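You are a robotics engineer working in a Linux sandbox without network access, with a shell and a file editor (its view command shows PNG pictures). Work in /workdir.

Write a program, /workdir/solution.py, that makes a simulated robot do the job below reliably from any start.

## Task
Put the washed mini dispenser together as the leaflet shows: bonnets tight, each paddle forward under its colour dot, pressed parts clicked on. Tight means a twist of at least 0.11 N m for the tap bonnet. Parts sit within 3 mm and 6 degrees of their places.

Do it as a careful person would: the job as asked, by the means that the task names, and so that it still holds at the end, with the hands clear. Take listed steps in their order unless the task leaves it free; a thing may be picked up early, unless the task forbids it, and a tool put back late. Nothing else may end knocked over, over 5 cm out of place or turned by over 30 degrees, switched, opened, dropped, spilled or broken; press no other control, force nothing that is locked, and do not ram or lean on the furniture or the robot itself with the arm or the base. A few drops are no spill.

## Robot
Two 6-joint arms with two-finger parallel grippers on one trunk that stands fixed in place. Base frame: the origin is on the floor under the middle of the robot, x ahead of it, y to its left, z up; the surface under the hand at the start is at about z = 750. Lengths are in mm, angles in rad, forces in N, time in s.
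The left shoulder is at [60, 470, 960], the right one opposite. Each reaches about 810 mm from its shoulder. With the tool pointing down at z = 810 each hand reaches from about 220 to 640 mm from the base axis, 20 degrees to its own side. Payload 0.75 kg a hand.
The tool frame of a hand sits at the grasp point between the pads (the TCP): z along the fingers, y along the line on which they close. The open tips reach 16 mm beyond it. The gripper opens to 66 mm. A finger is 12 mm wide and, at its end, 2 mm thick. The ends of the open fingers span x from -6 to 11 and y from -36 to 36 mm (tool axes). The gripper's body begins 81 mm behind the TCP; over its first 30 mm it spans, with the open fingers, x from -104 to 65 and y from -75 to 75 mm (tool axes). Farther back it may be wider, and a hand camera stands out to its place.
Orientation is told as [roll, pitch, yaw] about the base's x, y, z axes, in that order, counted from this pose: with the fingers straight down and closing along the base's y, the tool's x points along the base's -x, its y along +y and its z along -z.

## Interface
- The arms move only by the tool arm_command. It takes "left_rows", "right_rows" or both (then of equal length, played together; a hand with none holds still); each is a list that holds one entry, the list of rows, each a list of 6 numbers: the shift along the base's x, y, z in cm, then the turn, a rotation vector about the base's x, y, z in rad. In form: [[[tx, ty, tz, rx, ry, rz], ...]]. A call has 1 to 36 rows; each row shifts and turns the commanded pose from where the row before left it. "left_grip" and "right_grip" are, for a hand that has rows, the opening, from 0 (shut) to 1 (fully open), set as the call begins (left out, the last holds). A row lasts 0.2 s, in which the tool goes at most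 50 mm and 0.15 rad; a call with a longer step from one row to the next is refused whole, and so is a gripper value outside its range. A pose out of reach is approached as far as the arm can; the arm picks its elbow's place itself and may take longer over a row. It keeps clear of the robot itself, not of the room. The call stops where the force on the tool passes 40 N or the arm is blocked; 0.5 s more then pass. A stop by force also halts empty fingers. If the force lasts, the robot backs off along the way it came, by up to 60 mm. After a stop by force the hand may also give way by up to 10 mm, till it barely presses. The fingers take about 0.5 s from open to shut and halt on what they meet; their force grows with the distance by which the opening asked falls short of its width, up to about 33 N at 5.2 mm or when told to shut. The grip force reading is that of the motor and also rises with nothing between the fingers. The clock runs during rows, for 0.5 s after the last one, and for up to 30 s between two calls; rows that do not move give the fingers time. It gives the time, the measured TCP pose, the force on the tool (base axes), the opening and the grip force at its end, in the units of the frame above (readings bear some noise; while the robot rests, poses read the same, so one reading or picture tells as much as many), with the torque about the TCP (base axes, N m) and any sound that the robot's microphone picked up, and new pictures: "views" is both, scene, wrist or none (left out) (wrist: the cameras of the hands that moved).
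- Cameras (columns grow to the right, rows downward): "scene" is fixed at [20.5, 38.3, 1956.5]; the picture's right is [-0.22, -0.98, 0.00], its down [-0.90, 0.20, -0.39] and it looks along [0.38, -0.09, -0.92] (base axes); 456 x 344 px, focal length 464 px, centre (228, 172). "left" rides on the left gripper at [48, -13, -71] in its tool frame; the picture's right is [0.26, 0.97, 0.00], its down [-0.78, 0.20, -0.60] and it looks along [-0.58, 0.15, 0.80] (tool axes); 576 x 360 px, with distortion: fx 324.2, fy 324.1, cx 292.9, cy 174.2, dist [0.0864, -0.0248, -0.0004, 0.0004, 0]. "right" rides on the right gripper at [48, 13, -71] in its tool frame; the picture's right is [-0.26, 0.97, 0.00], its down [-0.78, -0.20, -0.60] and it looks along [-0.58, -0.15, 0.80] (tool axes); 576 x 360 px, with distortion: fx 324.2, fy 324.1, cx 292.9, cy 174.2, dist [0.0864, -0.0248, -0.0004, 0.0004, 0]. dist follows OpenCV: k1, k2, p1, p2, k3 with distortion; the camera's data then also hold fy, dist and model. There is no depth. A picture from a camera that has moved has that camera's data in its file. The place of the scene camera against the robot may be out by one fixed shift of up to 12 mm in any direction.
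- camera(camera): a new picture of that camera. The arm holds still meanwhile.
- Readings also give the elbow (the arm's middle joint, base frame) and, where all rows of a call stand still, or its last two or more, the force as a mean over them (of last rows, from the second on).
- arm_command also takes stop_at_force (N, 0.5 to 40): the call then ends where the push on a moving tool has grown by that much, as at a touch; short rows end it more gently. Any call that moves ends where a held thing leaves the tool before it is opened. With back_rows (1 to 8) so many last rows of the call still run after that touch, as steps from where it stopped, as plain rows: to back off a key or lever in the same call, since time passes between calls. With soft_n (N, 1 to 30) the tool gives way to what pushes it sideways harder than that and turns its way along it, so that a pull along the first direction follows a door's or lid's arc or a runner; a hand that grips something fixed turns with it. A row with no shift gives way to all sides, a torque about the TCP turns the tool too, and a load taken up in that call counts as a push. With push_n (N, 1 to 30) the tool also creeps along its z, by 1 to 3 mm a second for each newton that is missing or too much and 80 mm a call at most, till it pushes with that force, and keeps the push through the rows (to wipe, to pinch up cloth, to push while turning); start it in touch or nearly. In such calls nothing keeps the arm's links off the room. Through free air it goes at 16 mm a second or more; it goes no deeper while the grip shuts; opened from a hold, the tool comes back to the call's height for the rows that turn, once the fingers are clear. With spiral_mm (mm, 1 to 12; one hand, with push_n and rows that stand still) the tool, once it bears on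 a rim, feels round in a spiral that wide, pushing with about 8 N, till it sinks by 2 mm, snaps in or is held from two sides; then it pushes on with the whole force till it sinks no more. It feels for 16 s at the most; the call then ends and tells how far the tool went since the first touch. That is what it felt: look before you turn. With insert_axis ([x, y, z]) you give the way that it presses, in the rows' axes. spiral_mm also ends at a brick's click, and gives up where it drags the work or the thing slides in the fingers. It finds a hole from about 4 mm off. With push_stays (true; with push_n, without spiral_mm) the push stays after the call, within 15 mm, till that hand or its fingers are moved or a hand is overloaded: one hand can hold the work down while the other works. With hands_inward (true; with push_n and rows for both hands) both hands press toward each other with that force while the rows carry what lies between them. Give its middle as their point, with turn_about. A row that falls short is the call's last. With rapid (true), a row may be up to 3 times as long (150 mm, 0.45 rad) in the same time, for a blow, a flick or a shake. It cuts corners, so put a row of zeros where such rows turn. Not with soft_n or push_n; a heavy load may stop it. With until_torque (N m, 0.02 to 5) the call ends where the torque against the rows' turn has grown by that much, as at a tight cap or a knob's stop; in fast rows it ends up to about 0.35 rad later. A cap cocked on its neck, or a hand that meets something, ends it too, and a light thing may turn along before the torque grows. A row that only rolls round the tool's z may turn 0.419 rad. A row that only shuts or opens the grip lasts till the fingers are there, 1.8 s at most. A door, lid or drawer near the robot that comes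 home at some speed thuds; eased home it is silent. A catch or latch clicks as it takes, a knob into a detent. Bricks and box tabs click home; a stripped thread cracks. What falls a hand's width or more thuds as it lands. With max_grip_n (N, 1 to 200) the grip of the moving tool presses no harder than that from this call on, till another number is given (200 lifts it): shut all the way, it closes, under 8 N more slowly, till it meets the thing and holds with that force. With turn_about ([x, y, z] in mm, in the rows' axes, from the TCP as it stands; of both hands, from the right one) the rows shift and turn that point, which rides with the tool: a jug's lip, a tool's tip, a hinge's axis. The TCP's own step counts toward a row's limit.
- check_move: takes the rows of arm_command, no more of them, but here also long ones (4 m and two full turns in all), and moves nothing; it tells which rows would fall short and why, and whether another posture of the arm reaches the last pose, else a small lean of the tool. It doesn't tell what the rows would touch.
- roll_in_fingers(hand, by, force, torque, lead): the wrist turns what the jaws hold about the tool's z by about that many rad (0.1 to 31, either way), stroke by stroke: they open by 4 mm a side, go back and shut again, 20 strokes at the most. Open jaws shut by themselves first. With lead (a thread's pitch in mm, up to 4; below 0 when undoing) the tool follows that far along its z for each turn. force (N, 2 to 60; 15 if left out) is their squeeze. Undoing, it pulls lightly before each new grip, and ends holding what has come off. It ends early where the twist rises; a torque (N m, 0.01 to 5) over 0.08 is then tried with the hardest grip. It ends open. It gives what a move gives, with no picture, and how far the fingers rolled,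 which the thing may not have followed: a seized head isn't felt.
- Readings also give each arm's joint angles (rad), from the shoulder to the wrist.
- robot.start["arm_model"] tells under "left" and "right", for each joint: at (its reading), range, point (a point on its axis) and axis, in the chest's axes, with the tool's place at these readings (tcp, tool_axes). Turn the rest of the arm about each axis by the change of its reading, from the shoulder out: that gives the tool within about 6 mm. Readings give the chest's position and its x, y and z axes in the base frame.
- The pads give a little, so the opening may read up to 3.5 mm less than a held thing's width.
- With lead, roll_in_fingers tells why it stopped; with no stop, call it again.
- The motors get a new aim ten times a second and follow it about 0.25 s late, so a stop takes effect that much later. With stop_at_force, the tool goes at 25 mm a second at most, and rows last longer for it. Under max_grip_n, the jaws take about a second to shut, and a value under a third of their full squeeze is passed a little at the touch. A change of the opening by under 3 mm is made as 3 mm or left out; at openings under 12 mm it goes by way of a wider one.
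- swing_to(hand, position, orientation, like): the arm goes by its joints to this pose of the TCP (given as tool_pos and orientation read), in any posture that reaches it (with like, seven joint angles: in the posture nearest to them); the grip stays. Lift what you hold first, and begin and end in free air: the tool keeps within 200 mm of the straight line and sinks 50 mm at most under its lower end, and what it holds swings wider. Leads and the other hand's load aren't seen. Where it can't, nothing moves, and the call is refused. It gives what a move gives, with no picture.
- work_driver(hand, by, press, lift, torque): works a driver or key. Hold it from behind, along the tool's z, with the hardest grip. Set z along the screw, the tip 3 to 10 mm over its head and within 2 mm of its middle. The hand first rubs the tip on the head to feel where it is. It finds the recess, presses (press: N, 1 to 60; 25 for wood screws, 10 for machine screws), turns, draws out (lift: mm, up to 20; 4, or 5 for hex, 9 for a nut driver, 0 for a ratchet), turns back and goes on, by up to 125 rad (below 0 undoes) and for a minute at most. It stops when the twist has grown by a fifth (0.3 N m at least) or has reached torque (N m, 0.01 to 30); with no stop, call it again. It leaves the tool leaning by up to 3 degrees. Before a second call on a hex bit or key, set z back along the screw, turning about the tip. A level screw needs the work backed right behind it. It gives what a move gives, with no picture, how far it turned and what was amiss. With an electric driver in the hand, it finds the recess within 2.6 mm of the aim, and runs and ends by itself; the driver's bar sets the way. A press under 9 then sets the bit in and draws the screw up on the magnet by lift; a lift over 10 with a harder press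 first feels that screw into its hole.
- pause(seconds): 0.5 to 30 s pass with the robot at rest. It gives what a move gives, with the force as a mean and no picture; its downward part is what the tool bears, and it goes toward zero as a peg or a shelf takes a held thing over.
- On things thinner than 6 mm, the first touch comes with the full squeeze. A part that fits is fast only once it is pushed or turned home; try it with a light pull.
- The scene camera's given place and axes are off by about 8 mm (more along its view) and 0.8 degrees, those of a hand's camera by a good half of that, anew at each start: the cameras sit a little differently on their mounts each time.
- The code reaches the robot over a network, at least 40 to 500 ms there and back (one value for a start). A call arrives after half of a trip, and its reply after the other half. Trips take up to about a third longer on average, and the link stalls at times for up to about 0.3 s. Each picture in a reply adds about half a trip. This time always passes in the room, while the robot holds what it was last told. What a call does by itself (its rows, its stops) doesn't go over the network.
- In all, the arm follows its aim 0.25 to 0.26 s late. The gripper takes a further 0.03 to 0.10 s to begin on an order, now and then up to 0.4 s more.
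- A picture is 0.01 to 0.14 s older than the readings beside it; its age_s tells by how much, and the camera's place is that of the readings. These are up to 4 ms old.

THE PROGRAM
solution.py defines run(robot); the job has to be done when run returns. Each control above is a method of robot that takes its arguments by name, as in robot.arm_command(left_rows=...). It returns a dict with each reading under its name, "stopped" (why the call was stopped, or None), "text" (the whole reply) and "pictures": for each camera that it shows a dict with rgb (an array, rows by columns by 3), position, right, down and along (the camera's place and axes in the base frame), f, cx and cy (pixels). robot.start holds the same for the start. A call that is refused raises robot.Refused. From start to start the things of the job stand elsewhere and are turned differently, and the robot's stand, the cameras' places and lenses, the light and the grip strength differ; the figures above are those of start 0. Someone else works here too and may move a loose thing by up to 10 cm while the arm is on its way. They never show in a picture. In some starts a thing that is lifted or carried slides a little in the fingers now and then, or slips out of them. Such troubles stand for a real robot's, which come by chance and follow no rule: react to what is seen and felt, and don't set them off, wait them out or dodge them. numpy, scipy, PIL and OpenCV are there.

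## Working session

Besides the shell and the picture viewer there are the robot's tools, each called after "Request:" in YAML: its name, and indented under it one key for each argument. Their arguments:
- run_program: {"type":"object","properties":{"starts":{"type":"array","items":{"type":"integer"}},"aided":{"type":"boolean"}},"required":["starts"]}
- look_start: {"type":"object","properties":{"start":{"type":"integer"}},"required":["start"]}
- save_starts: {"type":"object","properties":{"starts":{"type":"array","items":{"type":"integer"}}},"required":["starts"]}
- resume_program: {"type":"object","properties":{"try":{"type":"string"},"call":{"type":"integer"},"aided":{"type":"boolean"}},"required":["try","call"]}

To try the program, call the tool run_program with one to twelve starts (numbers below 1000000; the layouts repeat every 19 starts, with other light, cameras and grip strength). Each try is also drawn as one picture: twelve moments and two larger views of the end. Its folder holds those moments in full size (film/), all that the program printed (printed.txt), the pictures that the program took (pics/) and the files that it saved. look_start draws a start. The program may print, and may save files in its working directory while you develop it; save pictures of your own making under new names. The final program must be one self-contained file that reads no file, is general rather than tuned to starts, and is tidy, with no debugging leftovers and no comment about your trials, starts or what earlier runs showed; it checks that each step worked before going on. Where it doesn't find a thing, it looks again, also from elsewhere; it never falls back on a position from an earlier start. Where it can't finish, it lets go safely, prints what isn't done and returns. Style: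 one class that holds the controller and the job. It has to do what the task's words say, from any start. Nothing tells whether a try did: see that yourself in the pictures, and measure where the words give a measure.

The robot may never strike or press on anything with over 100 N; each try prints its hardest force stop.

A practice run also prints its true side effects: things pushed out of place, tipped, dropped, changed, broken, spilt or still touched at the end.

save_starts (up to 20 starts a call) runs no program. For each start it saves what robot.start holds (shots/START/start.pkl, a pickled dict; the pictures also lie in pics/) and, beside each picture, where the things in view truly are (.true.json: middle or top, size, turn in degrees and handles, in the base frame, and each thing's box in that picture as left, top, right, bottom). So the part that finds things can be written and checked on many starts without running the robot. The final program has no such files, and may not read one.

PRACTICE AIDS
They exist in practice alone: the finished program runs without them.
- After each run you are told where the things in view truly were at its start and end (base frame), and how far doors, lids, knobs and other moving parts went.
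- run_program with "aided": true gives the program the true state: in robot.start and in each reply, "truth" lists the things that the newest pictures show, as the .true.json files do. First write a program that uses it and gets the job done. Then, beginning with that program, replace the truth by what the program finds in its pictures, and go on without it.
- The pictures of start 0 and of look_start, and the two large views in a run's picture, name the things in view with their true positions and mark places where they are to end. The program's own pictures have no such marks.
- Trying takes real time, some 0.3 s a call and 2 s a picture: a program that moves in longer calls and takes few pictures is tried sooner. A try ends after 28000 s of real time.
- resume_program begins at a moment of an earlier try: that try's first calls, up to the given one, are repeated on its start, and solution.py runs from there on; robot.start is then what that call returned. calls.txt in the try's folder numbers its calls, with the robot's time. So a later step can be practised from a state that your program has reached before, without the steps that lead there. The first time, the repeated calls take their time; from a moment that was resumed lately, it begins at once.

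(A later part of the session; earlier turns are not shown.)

```bash
cd /workdir && cat src/c_vis.py src/d_est.py
```

```text
# ---------------------------------------------------------------- pictures

CONTRAST = np.array([[0.33, 0.33, 0.33], [1.0, -1.0, 0.0], [-0.4, -0.4, 0.8]], np.float32)


def prepare(picture):
    """A picture with what the matching needs: smooth colours, their tint and grain, and how they change at two scales."""
    rgb = picture["rgb"].astype(np.float32)
    view = Record(rgb=rgb, smooth=cv2.GaussianBlur(rgb, (0, 0), 0.6), dist=np.array(picture["dist"], float),
                  focal=np.array([picture["f"], picture["fy"]]), centre=np.array([picture["cx"], picture["cy"]]),
                  free=np.zeros(rgb.shape[:2], np.uint8), changes={})
    view.free[3:-3, 3:-3] = 1
    logs = np.log(view.smooth + 10)
    view.tint = logs[..., [0, 2]] - logs[..., [1]]
    view.grain = cv2.GaussianBlur(np.abs(logs - cv2.GaussianBlur(logs, (0, 0), 2.0)).mean(2), (0, 0), 1.5)
    for blur in (1.2, 2.5):
        colours = cv2.GaussianBlur(np.log(rgb + 15), (0, 0), blur) @ CONTRAST.T
        dy, dx = np.gradient(colours * 2.5 * blur, axis=(0, 1))
        view.changes[blur] = np.dstack([(dx * dx - dy * dy).sum(2), 2 * (dx * dy).sum(2)])
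    return view


def project(view, points):
    """Pixels of points given in the camera's frame."""
    flat = points[..., :2] / np.maximum(points[..., 2:], 1.0)
    r2 = np.minimum((flat ** 2).sum(-1, keepdims=True), 2.0)
    return flat * (1 + view.dist[0] * r2 + view.dist[1] * r2 * r2) * view.focal + view.centre


def sight(view, pixel):
    """The direction, in the camera's frame, that a pixel sees."""
    flat = (np.asarray(pixel, float) - view.centre) / view.focal
    for _ in range(5):
        flat = flat + (pixel - project(view, np.r_[flat, 1.0])) / view.focal
    return unit(np.r_[flat, 1.0])


def lookup(image, pixels):
    column = np.clip(pixels[..., 0] + 0.5, 0, image.shape[1] - 1).astype(int)
    return image[np.clip(pixels[..., 1] + 0.5, 0, image.shape[0] - 1).astype(int), column]


def hidden(points, faces, slack=1.2):
    """Which points lie behind one of the triangles; all in the camera's frame."""
    if not len(points):
        return np.zeros(0, bool)
    faces = faces[(np.linalg.det(faces) < -1e-3) & (faces[:, :, 2].max(1) > 1)]
    flat, corners = points[:, :2] / points[:, 2:], faces[:, :, :2] / np.maximum(faces[:, :, 2:], 1e-3)
    faces = faces[((corners.max(1) > flat.min(0)) & (corners.min(1) < flat.max(0))).all(1)]
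    shares = inv(faces.swapaxes(1, 2)).astype(np.float32) @ points.T.astype(np.float32)
    return ((shares.min(1) > -1e-5) & (shares.sum(1) > 1 + slack / norm(points, axis=1))).any(0)


def outline(view, shape, pose, blockers=(), count=300, spacing=3.0, masked=True):
    """Points on the edges of a model that should show, and their directions; pose and result in the camera's frame."""
    start, end, before, after = shape.edges.swapaxes(0, 1)
    toward = inv(pose)[:3, 3] - start
    first, second = (toward * before).sum(1) > 0, (toward * after).sum(1) > 0
    convex = (np.cross(before, after) * (end - start)).sum(1) > 0
    shown = np.where(first == second, first & shape.sharp, convex)
    start, end = carried(pose, start[shown]), carried(pose, end[shown])
    ahead = (start[:, 2] > 20) & (end[:, 2] > 20)
    start, end = start[ahead], end[ahead]
    length = np.r_[0, np.cumsum(np.minimum(norm(project(view, end) - project(view, start), axis=1), 300))]
    spacing = max(spacing, length[-1] / count / 2)
    where = np.interp(np.arange(spacing / 2, length[-1], spacing), length, np.arange(len(length)))
    index = where.astype(int)
    points = start[index] + (where - index)[:, None] * (end - start)[index]
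    keep = lookup(view.free, project(view, points)) >= masked
    keep[keep] = ~hidden(points[keep], np.concatenate([carried(pose, shape.faces), *blockers]))
    return points[keep], unit(end - start)[index][keep]


def across(view, points, directions):
    """Pixels of edge points, and the directions across the edge there."""
    pixels = project(view, points)
    along = unit(project(view, points + 0.1 * directions) - pixels)
    return pixels, along[:, ::-1] * [-1, 1]


def edginess(view, pixels, normals, blur):
    """From 0 to 1, how clearly the picture has an edge of that direction at those pixels."""
    doubled = np.c_[normals[:, 0] ** 2 - normals[:, 1] ** 2, 2 * normals[:, 0] * normals[:, 1]].astype(np.float32)
    change = lookup(view.changes[blur], pixels)
    size = np.sqrt(np.hypot(change[..., 0], change[..., 1])) + 1e-6
    agreement = np.maximum((change * doubled).sum(-1) / size ** 2, 0)
    return np.where(lookup(view.free, pixels) > 0, agreement ** 2 * size / (size + 0.12), 0.12)


def edges_across(view, pixels, normals, reach):
    """For every half pixel along each normal: where exactly an edge lies there, and its contrast, which is 0 for none."""
    steps = np.arange(-reach - 1, reach + 1.01, 0.5)
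    sideways = normals[:, None, None, ::-1] * [-1, 1] * np.array([-1.0, 0.0, 1.0])[:, None]
    line = pixels[:, None] + steps[:, None] * normals[:, None]
    grid = (line[:, :, None] + sideways).reshape(len(pixels), -1, 2).astype(np.float32)
    colours = cv2.remap(view.smooth, grid, None, cv2.INTER_CUBIC).reshape(len(pixels), -1, 3, 3).mean(2)
    contrast = norm((colours[:, 2:] - colours[:, :-2]) @ CONTRAST.T, axis=2) / (colours.mean((1, 2)) + 15)[:, None]
    low, middle, high = contrast[:, :-2], contrast[:, 1:-1], contrast[:, 2:]
    peak = (middle >= low) & (middle >= high) & (lookup(view.free, line[:, 2:-2]) > 0)
    fine = 0.25 * (low - high) / np.minimum(low - 2 * middle + high, -1e-9)
    return steps[2:-2] + np.clip(fine, -0.5, 0.5), middle * peak


def pixel_slopes(view, points, pose):
    """How the pixels of a model's points move with a step of its pose."""
    by_point = np.stack([(project(view, points + 0.01 * axis) - project(view, points)) / 0.01 for axis in np.eye(3)], -1)
    return np.concatenate([by_point, np.cross((points - pose[:3, 3])[:, None], by_point)], -1)


def refine(view, shape, guess, doubt, blockers, step, reach, rivals=0):
    """Draws a model's outline onto the edges within reach of it; see match.

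    Rivals start some pixels off, in case it lies on the wrong one of two close edges.
    """
    pose, prior = nudged(guess, step), inv(doubt)
    points, directions = outline(view, shape, pose, blockers)
    if len(points) < 12:
        return None
    pixels, normals = across(view, points, directions)
    gaps, contrasts = edges_across(view, pixels, normals, reach + 6 * bool(rivals))
    rows = np.einsum("ni,nij->nj", normals, pixel_slopes(view, points, pose))
    scatter = np.linalg.cholesky(inv(prior / 3 + rows.T @ rows / len(rows) / 1.2 ** 2))
    tries = step + np.r_[np.zeros((1, 6)), np.random.default_rng(0).normal(size=(rivals, 6))] @ scatter.T
    targets, each = gaps + (rows @ step)[:, None], np.arange(len(rows))
    for _ in range(4 if rivals else 1):
        off = (targets - (tries @ rows.T)[..., None]) / (0.7 * reach)
        nearest = (np.log(contrasts + 1e-30) - off ** 2).argmax(2)
        target, contrast = targets[each, nearest], contrasts[each, nearest]
        trust = contrast ** 2 / (contrast ** 2 + 0.04 ** 2) * min(1.0, 60 / len(points)) / 0.6 ** 2
        for _ in range(4):
            weighted = rows.T * (trust / (1 + ((target - tries @ rows.T) / (0.3 * reach)) ** 2))[:, None]
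            covers = inv(prior + weighted @ rows)
            tries = (covers @ (weighted @ target[..., None]))[..., 0]
    share = np.mean((np.abs(target - tries @ rows.T) < 1.0) & (contrast > 0.02), axis=1)
    surprise = np.sqrt((tries @ prior * tries).sum(1))
    merit = share - 0.008 * surprise ** 2
    best = merit.argmax()
    return Record(step=tries[best], cover=covers[best], count=len(rows), share=share[best], surprise=surprise[best],
                  merit=merit[best])


def match(view, shape, guess, doubt, blockers=()):
    """Fits a model to the picture, from a guess of its pose in the camera's frame and that guess's covariance.

    Gives the step from the guess, its covariance, and the share of the outline that the picture bears out.
    """
    step, random, root = np.zeros(6), np.random.default_rng(0), np.linalg.cholesky(doubt)
    points, directions = outline(view, shape, guess, blockers, count=150)
    if len(points) < 12:
        return None
    pixels, normals = across(view, points, directions)
    moves = pixel_slopes(view, points, guess) @ root
    spread, tries = np.sqrt(np.median((moves ** 2).sum((1, 2)))), np.zeros((1, 6))
    for width in (w for w in (1.3, 0.5, 0.25, 0.12, 0.06) if w * spread > 0.7):
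        tries = np.vstack([tries, tries[random.integers(len(tries), size=1500)] + width * random.normal(size=(1500, 6))])
        places = pixels + (tries @ moves.reshape(-1, 6).T).reshape(len(tries), -1, 2)
        merit = edginess(view, places, normals, 2.5 if width * spread > 3 else 1.2).mean(1)
        tries = tries[np.argsort(0.004 * (tries ** 2).sum(1) - merit)[:12]]
        step = root @ tries[0]
    fits = [Record(step=step)]
    for reach, rivals in ((4.0, 0), (3.0, 0), (2.0, 0), (1.5, 0), (2.0, 80), (2.0, 0), (1.5, 0)):
        if rivals and not 0.4 < fits[-1].share < 0.9:
            break
        fits.append(refine(view, shape, guess, doubt, blockers, fits[-1].step, reach, rivals))
        if fits[-1] is None:
            return None
    return fits[-1] if fits[-1].merit > fits[4].merit + 0.02 else fits[4]


# ---------------------------------------------------------------- the controller and the job

ARM_DOUBT = np.r_[np.array([1.2, 0.7, 0.5, 2.5, 1.8, 2.2]) * DEG, 7, 7, 3]
WOBBLE = np.r_[[0.5] * 3, [0.12 * DEG] * 3]  # what the arm's error model leaves over; it changes with the posture
MOUNT_DOUBT = np.r_[[4.0] * 3, [0.5 * DEG] * 3]
GRASP_DOUBT = np.r_[1.0, 0.5, 0.7, np.array([1.5, 1, 1.5]) * DEG]


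def doubts(xy, z, tilt, yaw):
    return np.array([xy, xy, z, tilt * DEG, tilt * DEG, yaw * DEG])


def best_of(choices):
    return max(choices, key=lambda choice: choice.merit, default=Record(merit=-np.inf))


class Assembler:
    def __init__(self, robot):
        self.robot, self.reply, self.fast = robot, robot.start, False
        self.state, self.cover, self.things = np.zeros(0), np.zeros((0, 0)), []
        self.left, self.right = self.add_arm("left"), self.add_arm("right")
        self.dispenser = self.add_thing("dispenser", dispenser_model())
        self.surroundings = self.add_thing("surroundings", surroundings_model())
        names = [*KINDS, "plunger", "spring", "bonnet"]
        self.parts = [self.add_thing(name, KINDS[name].shape, KINDS[name]) for name in sorted(names, key=names.index)]
        self.spare = self.add_unknowns(doubts(0.1, 0.1, 0.05, 0.05))
        self.steps = self.seats()

    # ------------------------------------------------------------ the filter

    def add_unknowns(self, doubt):
        index = len(self.state) + np.arange(len(doubt))
        self.state, self.cover = np.pad(self.state, (0, len(doubt))), np.pad(self.cover, (0, len(doubt)))
        self.cover[index, index] = np.square(doubt)
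        return index

    def add_arm(self, name):
        arm = Record(number=name, name=name, parent=None, anchor=None, white=np.zeros(2),
                     joints=self.read_joints(name), width=self.reply[name + "_gripper_width"],
                     index=self.add_unknowns(np.r_[ARM_DOUBT, 3, 3, 3, WOBBLE[3:]]))
        self.state[arm.index[8]] = -4.0  # the arms hang a little lower than they read
        self.restart(arm, 1.0)
        picture = self.reply["pictures"][name]
        axes = Rotation.from_matrix(np.array([picture["right"], picture["down"], picture["along"]]).T).as_rotvec()
        arm.camera = Record(parent=arm, index=self.add_unknowns(MOUNT_DOUBT),
                            anchor=inv(forward(arm.joints)[0]) @ frame(picture["position"] - SHOULDER[name], axes))
        return arm

    def add_thing(self, name, shape, kind=None):
        """A thing that isn't found yet. Its number tells it from others of its kind."""
        thing = Record(number=len(self.things), name=name, shape=shape, kind=kind, parent=None, anchor=None, hint=None,
                       origin=None, grasp=None, index=self.add_unknowns(np.ones(6)))
        self.things.append(thing)
        return thing

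    def other(self, arm):
        return self.left if arm is self.right else self.right

    def read_joints(self, name):
        """The six angles that move; those of the left arm are read as in a mirror."""
        return np.delete(self.reply[name + "_joint angles"], 2) * ([-1, 1, 1, -1, 1, -1] if name == "left" else 1)

    def put(self, thing, pose, doubt, parent=None):
        """Starts a thing's estimate anew, at a pose in its parent's frame."""
        thing.anchor, thing.parent = pose, parent
        self.state[thing.index] = self.cover[thing.index] = self.cover[:, thing.index] = 0
        self.loosen(thing, doubt)

    def loosen(self, thing, doubt):
        """Adds to the doubt of a thing's pose: one figure for each axis, or rows of steps that it may have taken."""
        steps = np.diag(doubt) if np.ndim(doubt) == 1 else doubt
        self.cover[np.ix_(thing.index, thing.index)] += steps.T @ steps

    def note_joints(self, arm, joints):
        """Takes a new reading; the farther the arm went, the less is known of its wobble."""
        went, index = norm(joints - arm.joints), arm.index[9:]
        kept = np.exp(-went / 0.5 - min(went / 0.02, 0.15))
        self.state[index] *= kept
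        self.cover[index] *= kept
        self.cover[:, index] *= kept
        self.cover[index, index] += (1 - kept ** 2) * WOBBLE ** 2
        arm.joints = joints

    def where(self, thing, state=None):
        """The true pose of an arm's tool, a camera or a thing."""
        own = (self.state if state is None else state)[thing.index]
        if thing.anchor is None:
            return nudged(forward(thing.joints + own[:6])[0], own[9:] + np.r_[SHOULDER[thing.name] + own[6:9], 0, 0, 0])
        pose = nudged(thing.anchor, own)
        return pose if thing.parent is None else self.where(thing.parent, state) @ pose

    def seen_from(self, camera, thing):
        """A thing's pose in a camera's frame, and how that changes with the filter's state."""
        index, links = set(), [camera, thing]
        for link in links:
            index.update(link.index)
            links += [link.parent] if link.parent else []
        index = sorted(index)

        def relative(values):
            state = self.state.copy()
            state[index] = values
            return inv(self.where(camera, state)) @ self.where(thing, state)

        pose, jacobian = relative(self.state[index]), np.zeros((6, len(self.state)))
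        jacobian[:, index] = slopes(lambda values: step_to(pose, relative(values)), self.state[index])
        return pose, jacobian

    def learn(self, view, thing, fitter):
        """Lets the fitter correct a thing's expected pose in a picture, and spreads that over the filter's state."""
        guess, jacobian = self.seen_from(view.arm.camera, thing)
        doubt = jacobian @ self.cover @ jacobian.T + np.diag(doubts(0.03, 0.03, 0.02, 0.02) ** 2)
        fit = fitter(guess, doubt)
        if fit:
            gain = self.cover @ jacobian.T @ inv(doubt)
            change = gain @ fit.step
            self.state += change
            self.state += gain @ step_to(inv(self.where(view.arm.camera)) @ self.where(thing), nudged(guess, fit.step))
            self.cover += np.diag((0.03 * change) ** 2) - gain @ (doubt - fit.cover) @ gain.T
            self.cover = (self.cover + self.cover.T) / 2
        return fit

    def observe(self, view, thing, least=0.55):
        """The match of a thing where it is expected, or None; with it, its estimate and the arm's get better."""
        def fitter(guess, doubt):
            fit = match(view, thing.shape, guess, doubt, self.blockers(view, thing))
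            if fit and fit.share > least and fit.surprise < 6 and self.grain_fits(view, thing, nudged(guess, fit.step)):
                return fit
        return self.learn(view, thing, fitter)

    @staticmethod
    def grain_fits(view, thing, pose):
        """Tells the coils of a spring from smooth things with a like outline."""
        kind = thing.kind
        return not kind or lookup(view.grain, project(view, carried(pose, kind.probes))).mean() > 0.6 * kind.grain

    def track(self, view, thing, doubt, least=0.55):
        """Whether a thing shows that may have moved by up to about that much."""
        before, best = (self.state, self.cover), (0.0, self.state, self.cover)
        for rank, share in enumerate((0.06, 0.3, 1.0)):
            self.state, self.cover = (values.copy() for values in before)
            self.loosen(thing, share * doubt)
            fit = self.observe(view, thing, least)
            merit = fit.merit - 0.55 * rank / np.sqrt(fit.count) if fit else 0
            if merit > best[0]:
                best = merit, self.state, self.cover
            if best[0] > 0.88:
                break
        merit, self.state, self.cover = best
        return merit > 0

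    def blockers(self, view, but):
        if but.parent is view.arm:
            return []
        into = inv(self.where(view.arm.camera))
        return [carried(into @ self.where(thing), thing.shape.faces) for thing in self.things
                if thing not in (but, self.surroundings) and thing.anchor is not None]

    # ------------------------------------------------------------ looking

    def take_view(self, arm, **changes):
        view = prepare({**self.reply["pictures"][arm.name], **changes})
        view.arm = arm
        return view

    def snap(self, arm, grip=None):
        self.send(arm, np.zeros((1, 6)), grip, views="wrist")
        view = self.take_view(arm)
        self.mask_fingers(view)
        return view

    def mask_fingers(self, view):
        into = inv(self.where(view.arm.camera)) @ self.where(view.arm)
        for side in (1, -1):
            corners = carried(into, finger(view.arm.width, side, 0.8).faces).reshape(-1, 3)
            cv2.fillConvexPoly(view.free, cv2.convexHull(project(view, corners[corners[:, 2] > 3]).astype(np.int32)), 0)

    def calibrate_camera(self, arm):
        """The fingers tell how the camera sits on the hand.

        The brighter of two pictures has them before a light ground. The first fit is to their bare outline.
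        """
        self.park(arm)
        rgb = np.maximum(self.robot.start["pictures"][arm.name]["rgb"], self.snap(arm).rgb.astype(np.uint8))
        fingers = Record(kind=None, parent=arm, anchor=np.eye(4), index=self.spare, shape=finger_edges(arm.width))
        for darkest in (0.6 * cv2.threshold(rgb[..., 1], 0, 255, cv2.THRESH_OTSU)[0], 0):
            self.loosen(arm.camera, MOUNT_DOUBT / 4)
            self.observe(self.take_view(arm, rgb=np.maximum(rgb, darkest)), fingers)
```

```bash
cd /workdir && cat src/e_mov.py src/f_fnd.py
```

```text
    # ------------------------------------------------------------ moving

    def joints_for(self, arm, poses):
        """The joint readings at which the tool truly has this pose, or these."""
        own = self.state[arm.index]
        return inverse(frame(-SHOULDER[arm.name] - own[6:9] - own[9:12]) @ poses) - own[:6]

    def send(self, arm, steps, grip=None, **options):
        """One call of the arm, with its readings taken in."""
        options[arm.name + "_rows"] = [(np.array(steps) * [0.1, 0.1, 0.1, 1, 1, 1]).tolist()]
        if grip is not None:
            options[arm.name + "_grip"] = grip / 66
        try:
            self.reply = self.robot.arm_command(**options)
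        except self.robot.Refused:
            self.reply = {**self.reply, "stopped": "refused"}
        self.note_joints(arm, self.read_joints(arm.name))
        arm.width = self.reply[arm.name + "_gripper_width"]
        self.fast = self.fast or any(sound in self.reply.get("heard", "") for sound in ("snap", "click"))
        if self.reply["stopped"]:
            self.restart(arm, 2.5)
        return not self.reply["stopped"]

    @staticmethod
    def restart(arm, doubt):
        """The command is now about where the arm is."""
        arm.aim, arm.trend, arm.aim_cover = command(arm.joints), np.zeros(6), np.diag((doubt * AIM_DOUBT) ** 2)

    @staticmethod
    def adapt(arm, trend):
        """Joints that have just slid freely, each its way, tell where the commanded pose truly is."""
        def aim(change):
            return inverse(frame(change[:3]) @ forward(arm.aim)[0] @ frame(turn=change[3:]))

        rows, slid = slopes(aim, np.zeros(6)), (trend != 0) & (arm.joints[2] > JOINT_LOW[2])
        cover = arm.aim_cover + np.diag((0.06 * AIM_DOUBT) ** 2)
        gain = cover @ rows[slid].T @ inv(rows[slid] @ cover @ rows[slid].T + np.diag(SLIP[slid] ** 2))
        arm.aim = aim(gain @ np.clip(command(arm.joints, trend) - arm.aim, -0.06, 0.06)[slid])
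        arm.aim_cover = cover - gain @ rows[slid] @ cover

    def drive(self, arm, aims, pace=32.0, rest=2, wait=0, **options):
        """Commands the joints through these rows of angles, easing into the last. False if it was stopped."""
        steps = [np.zeros(6)] * wait
        for first, last in zip([arm.aim, *aims], aims):
            poses = forward(np.linspace(first, last, 9))[0]
            shift, turn = 8 * np.max([norm(step_to(a, b).reshape(2, 3), axis=1) for a, b in zip(poses, poses[1:])], axis=0)
            span = shift + 60 * turn
            count = int(max(span / pace, max(turn, norm(last - first)) / 0.135)) + 1
            shares = np.linspace(0, 1, count + 1)
            if last is aims[-1] and span > 6:
                shares = np.r_[shares[:-1], 1 - np.array([0.4, 0.12, 0]) / count]
            poses = forward(first + shares[:, None] * (last - first))[0]
            steps += [step_to(a, b) for a, b in zip(poses, poses[1:])]
        steps, arm.aim = steps + [np.zeros(6)] * rest, aims[-1]
        return all(self.send(arm, steps[at:at + 36], **options) for at in range(0, len(steps), 36))

    def follow(self, arm, path, force=None, **options):
        """Goes through rows of joint angles, each joint commanded ahead by its friction. False if it was stopped.

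        A force tells that the fingertips are in touch, and how they are to push on the way.
        """
        aims, before, went = [], arm.joints, np.zeros(6)
        for joints in path:
            trend = np.where(np.abs(joints - before) > 0.4 * SLIP, np.sign(joints - before), 0)
            push = 0 if force is None else self.leverage(arm, joints, PINCH).T @ force / STIFFNESS
            if (trend != arm.trend)[1:3].any():
                aims.append(command(before, 0.7 * trend) + push)
            aims.append(command(joints, trend) + push)
            went = np.where(trend == arm.trend, went, 0) + np.abs(joints - before)
            before, arm.trend = joints, trend
        arrived = self.drive(arm, aims, **options)
        if arrived and force is None:
            self.adapt(arm, arm.trend * (went > 3 * SLIP))
        return arrived

    def relax(self, arm):
        """Takes the push off the tool, and leaves it where it is."""
        arm.trend = np.zeros(6)
        return self.drive(arm, [command(arm.joints)], pace=8.0, rest=1)

    def leverage(self, arm, joints, point):
        """How a point of the tool shifts with each joint."""
        return slopes(lambda q: carried(forward(q)[0], point), joints + self.state[arm.index[:6]])

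    def above(self, arm, tool, point, height):
        """The joint angles from which steering a point of the tool down that far gives this pose."""
        return self.lifted(arm, self.joints_for(arm, tool), point, height)

    def lifted(self, arm, joints, point, height):
        """These joint angles, with a point of the tool taken straight up by the shoulder and the wrist."""
        joints, count = joints.copy(), int(height / 12) + 1
        for _ in range(count):
            joints[FINE] += np.linalg.solve(self.leverage(arm, joints, point)[:, FINE], height / count * UP)
        return joints

    def steer(self, arm, point, place, force=None, **options):
        """Aims a point of the tool at a place near by and no higher; in touch, to push with that force there.

        It turns few joints, as each of them sticks and slips by about a millimetre.
        """
        lever, error = self.leverage(arm, arm.joints, point), place - carried(self.where(arm), point)
        for used in ([1, 3, 4], FINE):
            change = np.zeros(6)
            change[used] = np.linalg.solve(lever[:, used], error)
            if change[1] < 1e-3:
                change[1], change[used[1:]] = 0, np.linalg.solve(lever[:2, used[1:]], error[:2])
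            if abs(change[3]) < 0.009:
                break
        change = np.clip(change, -0.12, 0.12) * (np.abs(change) > [1e-3, 0, 0, 2.6e-3, 2.6e-3, 0])
        before, trend = arm.joints, np.sign(change)
        trend[1] = 1 if change[1] or force is not None else 0.4
        change[3:5] = trend[3:5] * np.maximum(np.abs(change[3:5]) - 1.7e-3, 2.6e-3)
        aim = command(before + change, trend) + (0 if force is None else lever.T @ force / STIFFNESS)
        ready = arm.aim.copy()
        ready[1] = min(aim[1], command(before, 0.6)[1])
        aims, arm.trend = [ready, aim] if ready[1] > arm.aim[1] + 0.004 else [aim], trend
        arrived = self.drive(arm, aims, **{"pace": 3.0, **options})
        if arrived and force is None:
            self.adapt(arm, np.sign(arm.joints - before) * (np.abs(arm.joints - before) > 2.5e-3))
        return arrived

    def settle(self, arm, point, place, within=0.65, tries=5):
        """Steers through free air till the point is over the place; gives how far to the side it still is."""
        for attempt in range(tries + 1):
            error = place - carried(self.where(arm), point)
            if (norm(error[:2]) < within and error[2] > -1.5) or attempt == tries or norm(error) > 50:
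                return norm(error[:2])
            self.steer(arm, point, place)

    def grip(self, arm, width, **options):
        return self.send(arm, np.zeros((1, 6)), grip=width, **options)

    # ------------------------------------------------------------ planning

    def obstacles(self, arm, but=None, more=np.zeros((0, 3))):
        """All that the arm has to keep off, as a tree of points."""
        points = [carried(self.where(thing), thing.shape.points) for thing in self.things
                  if thing.anchor is not None and thing.parent is not arm and thing is not but]
        return cKDTree(np.vstack([*points, more]), balanced_tree=False)

    def clearances(self, arm, joints, tree, width, load=None, rise=0.0):
        """For each row of joint angles, the room to spare round the arm and its load; negative where out of reach."""
        own = self.state[arm.index]
        base = SHOULDER[arm.name] + own[6:9] + rise * UP
        tools, elbows = forward(joints + own[:6])
        body = hand_points(width)
        points = np.vstack([body, carried(arm.camera.anchor, CAMERA_POINTS)])
        gaps = np.interp(points[:, 2], [-80, -10], [4.0, 1.5])
        if load is not None:
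            points, gaps = np.vstack([points, load]), np.r_[gaps, np.zeros(len(load))]
        points = carried(tools, points) + base
        wrists = tools[:, :3, 3] - HAND * tools[:, :3, 2]
        forearms = np.linspace(elbows, wrists, 8).swapaxes(0, 1) + base
        x, z = points[..., 0], points[..., 2]
        trunk = x + np.maximum(z - 800, 0) - np.where(np.arange(len(gaps)) < len(body), 218, 170)
        plinth = np.maximum(x - 167, z - 836)
        room = np.min([tree.query(points, distance_upper_bound=25)[0], z - TABLE, trunk, plinth], axis=0) - gaps
        room = np.minimum(room.min(1), tree.query(forearms, distance_upper_bound=70)[0].min(1) - 50)
        return np.where(((joints > JOINT_LOW) & (joints < JOINT_HIGH)).all(1), np.minimum(room, 20), -99)

    def load_of(self, arm):
        held = [thing for thing in self.things if thing.parent is arm]
        if held:
            points = held[0].shape.points
            return carried(inv(self.where(arm)) @ self.where(held[0]), points[::len(points) // 500 + 1])

    def route(self, arm, goal):
        """A short and clear way by the joints to these joint angles, and the least room at its corners; or None."""
        tree = self.obstacles(arm, more=carried(self.where(self.other(arm)), PALM_POINTS))
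        load, ends = self.load_of(arm), np.array([arm.joints, goal])

        def lengths(a, b):
            return norm((a[:, None] - b) * [550, 550, 350, 120, 200, 60], axis=2)

        def room(joints):
            return self.clearances(arm, np.clip(joints, JOINT_LOW + 1e-3, JOINT_HIGH - 1e-3), tree, arm.width, load)

        def lack(joints):
            """By how much the room falls short of a margin, which is less near the ends; infinite where it won't do."""
            there, need = room(joints), np.minimum((spare - 1 + 0.1 * lengths(joints, ends)).min(1), 15)
            return np.where(there >= np.minimum(need - 3, 0.3 * need), np.maximum(need - there, 0), np.inf)

        spare, corners = room(ends), []
        for joints in ends:
            tool = forward(joints)[0]
            radial = spun(heading(tool[:3, 3]))[:3, :3]
            shifts = product((30, -15, -55, -130), (0, 90, -90), (15, 50, 115, 210, 320))
            corners += [np.maximum(inverse(frame(radial @ shift) @ tool), [-9, -9, BENT, -9, -9, -9]) for shift in shifts]
            corners += [self.lifted(arm, joints, PINCH, height) for height in (20, 45, 90, 140)]
        corners = np.clip(corners, JOINT_LOW + 0.03, JOINT_HIGH - 0.03)
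        nodes = np.vstack([ends, corners[(lack(corners) < 7) & (np.abs(corners[:, 3]) < 1.3)]])
        length = lengths(nodes, nodes)
        cost, tested = 1.15 * length + 60, np.zeros(length.shape, bool)
        for _ in range(500):
            way, toward = [0], dijkstra(cost, indices=1, return_predecessors=True)[1]
            if toward[0] < 0:
                break
            while way[-1] != 1:
                way.append(toward[way[-1]])
            legs = [leg for leg in zip(way, way[1:]) if not tested[leg]]
            if not legs:
                self.log('route', _, len(way), round(sum(cost[leg] - length[leg] for leg in zip(way, way[1:]))), spare)
                return list(nodes[way[1:]]), min([20, *room(nodes[way])[1:-1]])
            a, b = min(legs, key=lambda leg: length[leg])
            steps = np.linspace(nodes[a], nodes[b], int(length[a, b] / 18) + 3)
            short = lack(steps)
            cost[a, b] = cost[b, a] = length[a, b] + 30 + 25 * short.max()
            tested[a, b] = tested[b, a] = True
            if short.max() > 5:  # other legs that pass near the same place are likely no better
                apart = lengths(nodes, steps[short == short.max()])
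                detour = (apart[:, None] + apart).min(2) - length
                cost += ~tested * (detour * (detour + 2 * length) < 70 ** 2) * 60
        self.log('route NONE', _, spare)
        return None

    def go(self, arm, goal, **options):
        way = self.route(arm, goal)
        return way is not None and self.follow(arm, way[0], pace=np.clip(2.2 * way[1], 12, 32), **options)

    def park(self, arm):
        joints = self.joints_for(arm, frame((300, 450 * np.sign(SHOULDER[arm.name][1]), 1080)) @ tool_axes(0, 0.2))
        return norm(joints - arm.joints) < 0.2 or self.go(arm, joints)

    def travel(self, arm, goal, **options):
        """Takes an arm to these joint angles, with the other one out of its way."""
        return self.park(self.other(arm)) and self.go(arm, goal, **options)

    def glide(self, arm, goal, **options):
        """Takes the tool to a pose along a straight line."""
        here = self.where(arm)
        step = step_to(here, goal)
        shares = np.linspace(0, 1, int(max(norm(step[:3]) / 20, norm(step[3:]) / 0.1)) + 2)
        path = self.joints_for(arm, np.array([nudged(here, share * step) for share in shares]))
        return self.follow(arm, np.clip(path[1:] - path[0] + arm.joints, JOINT_LOW, JOINT_HIGH + 0.03), **options)

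    def viewpoint(self, arm, target, distance, slope, azimuth, low=0.15):
        """The tool pose from which the camera sees the target between the open fingers, low by that share."""
        mount = inv(self.where(arm)) @ self.where(arm.camera)
        ray = mount[:3, :3] @ unit(np.array([0.05 if arm is self.left else -0.05, -low, 1.0]))
        tool = tool_axes(azimuth, 0) @ spun(np.arctan2(ray[1], -ray[0]))
        tool = frame(turn=np.cross(UP, spun(azimuth)[:3, 0]) * (slope - np.arcsin(ray[2]))) @ tool
        tool[:3, 3] = target - tool[:3, :3] @ (mount[:3, 3] + distance * ray)
        return tool

    def look(self, arm, target, distance, slope, swing=0.0, low=0.15):
        """A picture of a place from about that far, that steep, and swung that far from the shoulder's side; or None."""
        azimuth, tree, load = heading(target - SHOULDER[arm.name]) + swing, self.obstacles(arm), self.load_of(arm)
        changes = sorted(product((0, 25, 50, 90, 140), (0, -8, 8, -16, -26), (0, 15, -15, 35, -35)),
                         key=lambda c: c[0] / 3 + abs(c[1]) + abs(c[2]) / 2)
        poses = [self.viewpoint(arm, target, distance + more, slope + steeper * DEG, azimuth + aside * DEG, low)
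                 for more, steeper, aside in changes]
        for joints in self.joints_for(arm, np.array(poses)):
            if joints[2] > BENT and self.clearances(arm, joints[None], tree, 66, load)[0] > 12 and self.travel(arm, joints):
                return self.snap(arm, grip=66 if load is None else None)
        return None

    # ------------------------------------------------------------ finding things

    def on_level(self, view, pixel, height):
        """Where a pixel's line of sight meets a level."""
        camera = self.where(view.arm.camera)
        ray = camera[:3, :3] @ sight(view, pixel)
        return camera[:3, 3] + ray * (height - camera[2, 3]) / min(ray[2], -0.02)

    def spot_dispenser(self, view):
        """Looks for the red dot with the blue dot beside it, and for the rest of the dispenser round them."""
        dots, blobs = np.array(list(DOTS.values())), []
        for strength in (view.tint[..., 0], view.tint[..., 1] - view.tint[..., 0]):
            _, _, stats, centres = cv2.connectedComponentsWithStats(np.uint8(strength > 0.4) & view.free)
            blobs.append(centres[(stats[:, 4] > 25) & (stats[:, 4] < 1200)])
        for pixels in product(*blobs):
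            red, blue = (self.on_level(view, pixel, TABLE + dots[0, 2]) for pixel in pixels)
            yaw = heading(red - blue) - np.pi / 2
            if abs(norm(red - blue) / norm(dots[0] - dots[1]) - 1) > 0.3 or abs(yaw) > 0.8:
                continue

            def through_dots(guess, doubt):
                points = carried(guess, dots)
                rows = pixel_slopes(view, points, guess).reshape(4, 6)
                cover = inv(inv(doubt) + rows.T @ rows)
                return Record(step=cover @ rows.T @ (pixels - project(view, points)).ravel(), cover=cover)

            before = self.state.copy(), self.cover.copy(), self.dispenser.anchor
            self.put(self.dispenser, frame((red + blue) / 2, yaw * UP) @ frame(-dots.mean(0)), doubts(60, 0.01, 0.01, 15))
            self.learn(view, self.dispenser, through_dots)
            if self.observe(view, self.dispenser, least=0.75):
                return True
            self.state, self.cover, self.dispenser.anchor = before
        return False

    def find_dispenser(self, arm):
        for y, slope, azimuth in ((-75, 35, 0), (-75, 47, 0), (-75, 41, -17), (-75, 41, 17), (-200, 41, 0), (-75, 41, 35)):
            pose = self.viewpoint(arm, np.array([200, y, 1150]), 0, slope * DEG, azimuth * DEG, low=0.3)
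            if self.travel(arm, self.joints_for(arm, pose)) and self.spot_dispenser(self.snap(arm)):
                return True
        return False

    def calibrate(self, arm, swings):
        """Pictures of the dispenser from several postures tell the arm's errors."""
        seen = 0
        for spot, distance, slope, swing in swings:
            view = self.look(arm, carried(self.where(self.dispenser), spot), distance, slope * DEG, swing * DEG)
            if view is not None and self.observe(view, self.dispenser):
                bright = view.tint[view.smooth[..., 1] > np.median(view.smooth[..., 1])]
                seen += 1
                arm.white += (np.median(bright, axis=0) - arm.white) / seen
        return seen

    @staticmethod
    def likeness(view, part, pixels):
        """From 0 to 1, how well the picture has the part's colour at those pixels."""
        off = norm(lookup(view.tint, pixels) - view.arm.white - part.kind.tint, axis=-1)
        grainy = np.minimum(lookup(view.grain, pixels) / part.kind.grain, 1) * lookup(view.free, pixels)
        return grainy * np.exp(-0.5 * (off / (0.09 + 0.25 * norm(part.kind.tint))) ** 2)

    def floor_under(self, part, places):
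        """The height at which a part rests at these places, on a tray or on the table before and between the trays."""
        x, y = (places - self.where(self.surroundings)[:3, 3]).T[:2]
        return np.where((x > -205) & (np.abs(y - 8) > 137), TRAY_FLOOR + part.kind.floor, TABLE)

    def sightings(self, view, part):
        """Free places on the table where the picture has the part's colour and outline, the likeliest first."""
        shape, camera = part.shape, self.where(view.arm.camera)
        into, size = inv(camera), (shape.high - shape.low)[:2].min()
        spacing = np.clip(size / 9, 2.0, 5.0)
        places = np.mgrid[-400:400:spacing, -400:400:spacing, 0:1].reshape(3, -1).T + camera[:3, 3]
        places[:, 2] = self.floor_under(part, places)
        seen = carried(into, places)
        places = places[(seen[:, 2] > 40) & (norm(seen, axis=1) < 270 + 4 * size)
                        & (lookup(view.free, project(view, seen)) > 0)]
        taken = np.vstack([carried(self.where(thing), thing.shape.points) for thing in self.things
                           if thing is not part and thing.anchor is not None and thing.parent is None])
        places = places[np.isinf(cKDTree(taken).query(places + 8 * UP, distance_upper_bound=9)[0])]
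        backdrop = carried(into @ self.where(self.surroundings), self.surroundings.shape.faces)
        places = places[~hidden(carried(into, places), backdrop)]
        found = []
        for yaw in np.arange(0, 360 / part.kind.turns, 9) if part.kind.turns else [0]:
            rest = spun(yaw * DEG)
            probes = carried(into, places[:, None] + carried(rest, part.kind.probes))
            colour = self.likeness(view, part, project(view, probes)).mean(1)
            spots, colour = places[colour > 0.4], colour[colour > 0.4]
            cells = np.unique(np.round(spots / 90), axis=0, return_inverse=True)[1].ravel()
            for group, fitting in ((spots[cells == cell], colour[cells == cell]) for cell in set(cells)):
                middle = group.mean(0)
                points, directions = outline(view, shape, into @ frame(middle) @ rest, count=25, masked=False)
                pixels = project(view, points + ((group - middle) @ into[:3, :3].T)[:, None])
                merit = edginess(view, pixels, across(view, points, directions)[1], 2.5 if size > 22 else 1.2).mean(1)
                merit *= np.sqrt(fitting)
                found += [(merit[best], frame(group[best]) @ rest) for best in np.argsort(-merit)[:40]]
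        chosen = []
        for merit, pose in sorted(found, key=lambda item: -item[0]):
            if merit > 0.15 and all(norm(pose[:3, 3] - other[:3, 3]) > 10 for other in chosen) and len(chosen) < 4:
                chosen.append(pose)
        return chosen

    def rate(self, view, part, pose, doubt):
        """The pose near this one in which a loose part fits the picture best, with its merit.

        A spring has to be told from print by the plain ground round it.
        """
        into = inv(self.where(view.arm.camera))
        axes = np.kron(np.eye(2), into[:3, :3])
        fit = match(view, part.shape, into @ pose, axes @ np.diag(doubt ** 2) @ axes.T, self.blockers(view, part))
        if fit and fit.count > 0.7 * len(outline(view, part.shape, into @ pose, masked=False)[0]):
            seen = nudged(into @ pose, fit.step)
            inside, around = (project(view, carried(seen, points)) for points in (part.kind.probes, ring(17, 0)))
            if part.name != "spring" or lookup(view.grain, inside).mean() > 3.8 * np.median(lookup(view.grain, around)):
                off_colour = max(0.65 - self.likeness(view, part, inside).mean(), 0)
                return Record(merit=fit.share - off_colour, pose=inv(into) @ seen)
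        return Record(merit=0, pose=pose)

    def search(self, view, part):
        """Whether the part is anywhere in the picture; if so, its estimate starts anew there.

        The grille looks much the same one slat farther on, and its size tells how high it has fallen.
        """
        poses, grille, lost = self.sightings(view, part), part.name == "grille", part.hint is not None
        doubt = doubts(4, 4 if grille and lost else 1.5, 2, 7 if part.kind.turns else 0.1)
        if grille:
            poses = [pose @ frame((0, SLAT * count, 0)) for pose in poses[:2] for count in range(-2, 3)]
        best = best_of(self.rate(view, part, pose, doubt) for pose in poses)
        if best.merit < (0.7 if part.name == "spring" or (grille and lost) else 0.78):
            return False
        place = best.pose[:3, 3]
        level = frame((*place[:2], self.floor_under(part, place)), heading(best.pose[:2, 0]) * UP)
        self.put(part, best.pose if lost else level, doubt)
        if not self.observe(view, part):
            self.forget(part)
        return part.anchor is not None

    def survey(self, arm, spots, parts):
        """Looks at one spot after another till all these parts are found."""
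        for spot in spots:
            if all(part.anchor is not None for part in parts):
                break
            view = self.look(arm, spot, 250, 62 * DEG)
            if view is not None:
                for part in self.review(view, self.loose()):
                    self.forget(part)
                for part in parts:
                    if part.anchor is None:
                        self.search(view, part)
        return all(part.anchor is not None for part in parts)

    def shown(self, view, thing):
        """The share of a thing's outline that should show in a picture."""
        pose = inv(self.where(view.arm.camera)) @ self.where(thing)
        whole = outline(view, thing.shape, pose, masked=False)[0]
        return len(outline(view, thing.shape, pose, self.blockers(view, thing))[0]) / max(len(whole), 25)

    def review(self, view, things):
        """Corrects the estimates of those things that show well; gives the ones that aren't where they were."""
        return [thing for thing in things
                if thing.anchor is not None and self.shown(view, thing) > 0.6 and not self.observe(view, thing)]

    def loose(self):
        return [part for part in self.parts if part.parent is None]

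    def forget(self, part):
        """The part isn't where it was thought to be; that place is the first to look at."""
        part.hint = np.r_[self.where(part)[:2, 3], TRAY_FLOOR]
        part.anchor, part.parent, part.shape = None, None, part.kind.shape

    def locate(self, part):
        """Looks for a part where it last was, then all over the trays and the table before the dispenser."""
        first, table = self.left if part in self.parts[:4] else self.right, self.where(self.surroundings)
        spots = [(arm, carried(table, spot)) for arm in (first, self.other(first)) for spot in SPOTS[arm.name]]
        if part.hint is not None:
            near = self.left if part.hint[1] > 130 else self.right
            spots = [(near, part.hint + [x, y, 0]) for x, y in ((0, 0), (-50, -60), (-50, 60), (60, 0))] + spots
        return any(self.survey(arm, [spot], [part]) for arm, spot in spots)

    def fitted(self):
        return [part for part in self.parts if part.parent not in (None, self.left, self.right)]

    def check_dispenser(self, view, base=None, but=None):
        """Corrects the estimates of the dispenser, which may have been nudged, and of the parts on it.

        A base is a part that counts even where little of it shows.
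        """
        self.track(view, self.dispenser, doubts(5, 0, 0, 1.5), least=0.7)
        for part in self.fitted():
            if part is not but and (part is base or self.shown(view, part) > 0.6):
                self.observe(view, part)

    def look_over(self):
        """Looks from farther off where the dispenser is now, anew if need be, and at the parts that can move on it."""
        arm, seen = self.right, False
        for spot, distance, slope, swing in OVERVIEWS:
            view = self.look(arm, carried(self.where(self.dispenser), spot), distance, slope * DEG, swing * DEG)
            if view is not None and self.track(view, self.dispenser, doubts(15, 0, 0, 5), least=0.7):
                seen = True
                for part in self.fitted():
                    if part.name in PLAY and self.shown(view, part) > 0.5:
                        self.track(view, part, PLAY[part.name], least=0.75)
        if not seen and self.find_dispenser(arm):
            self.calibrate(arm, VIEWS["right"])
```

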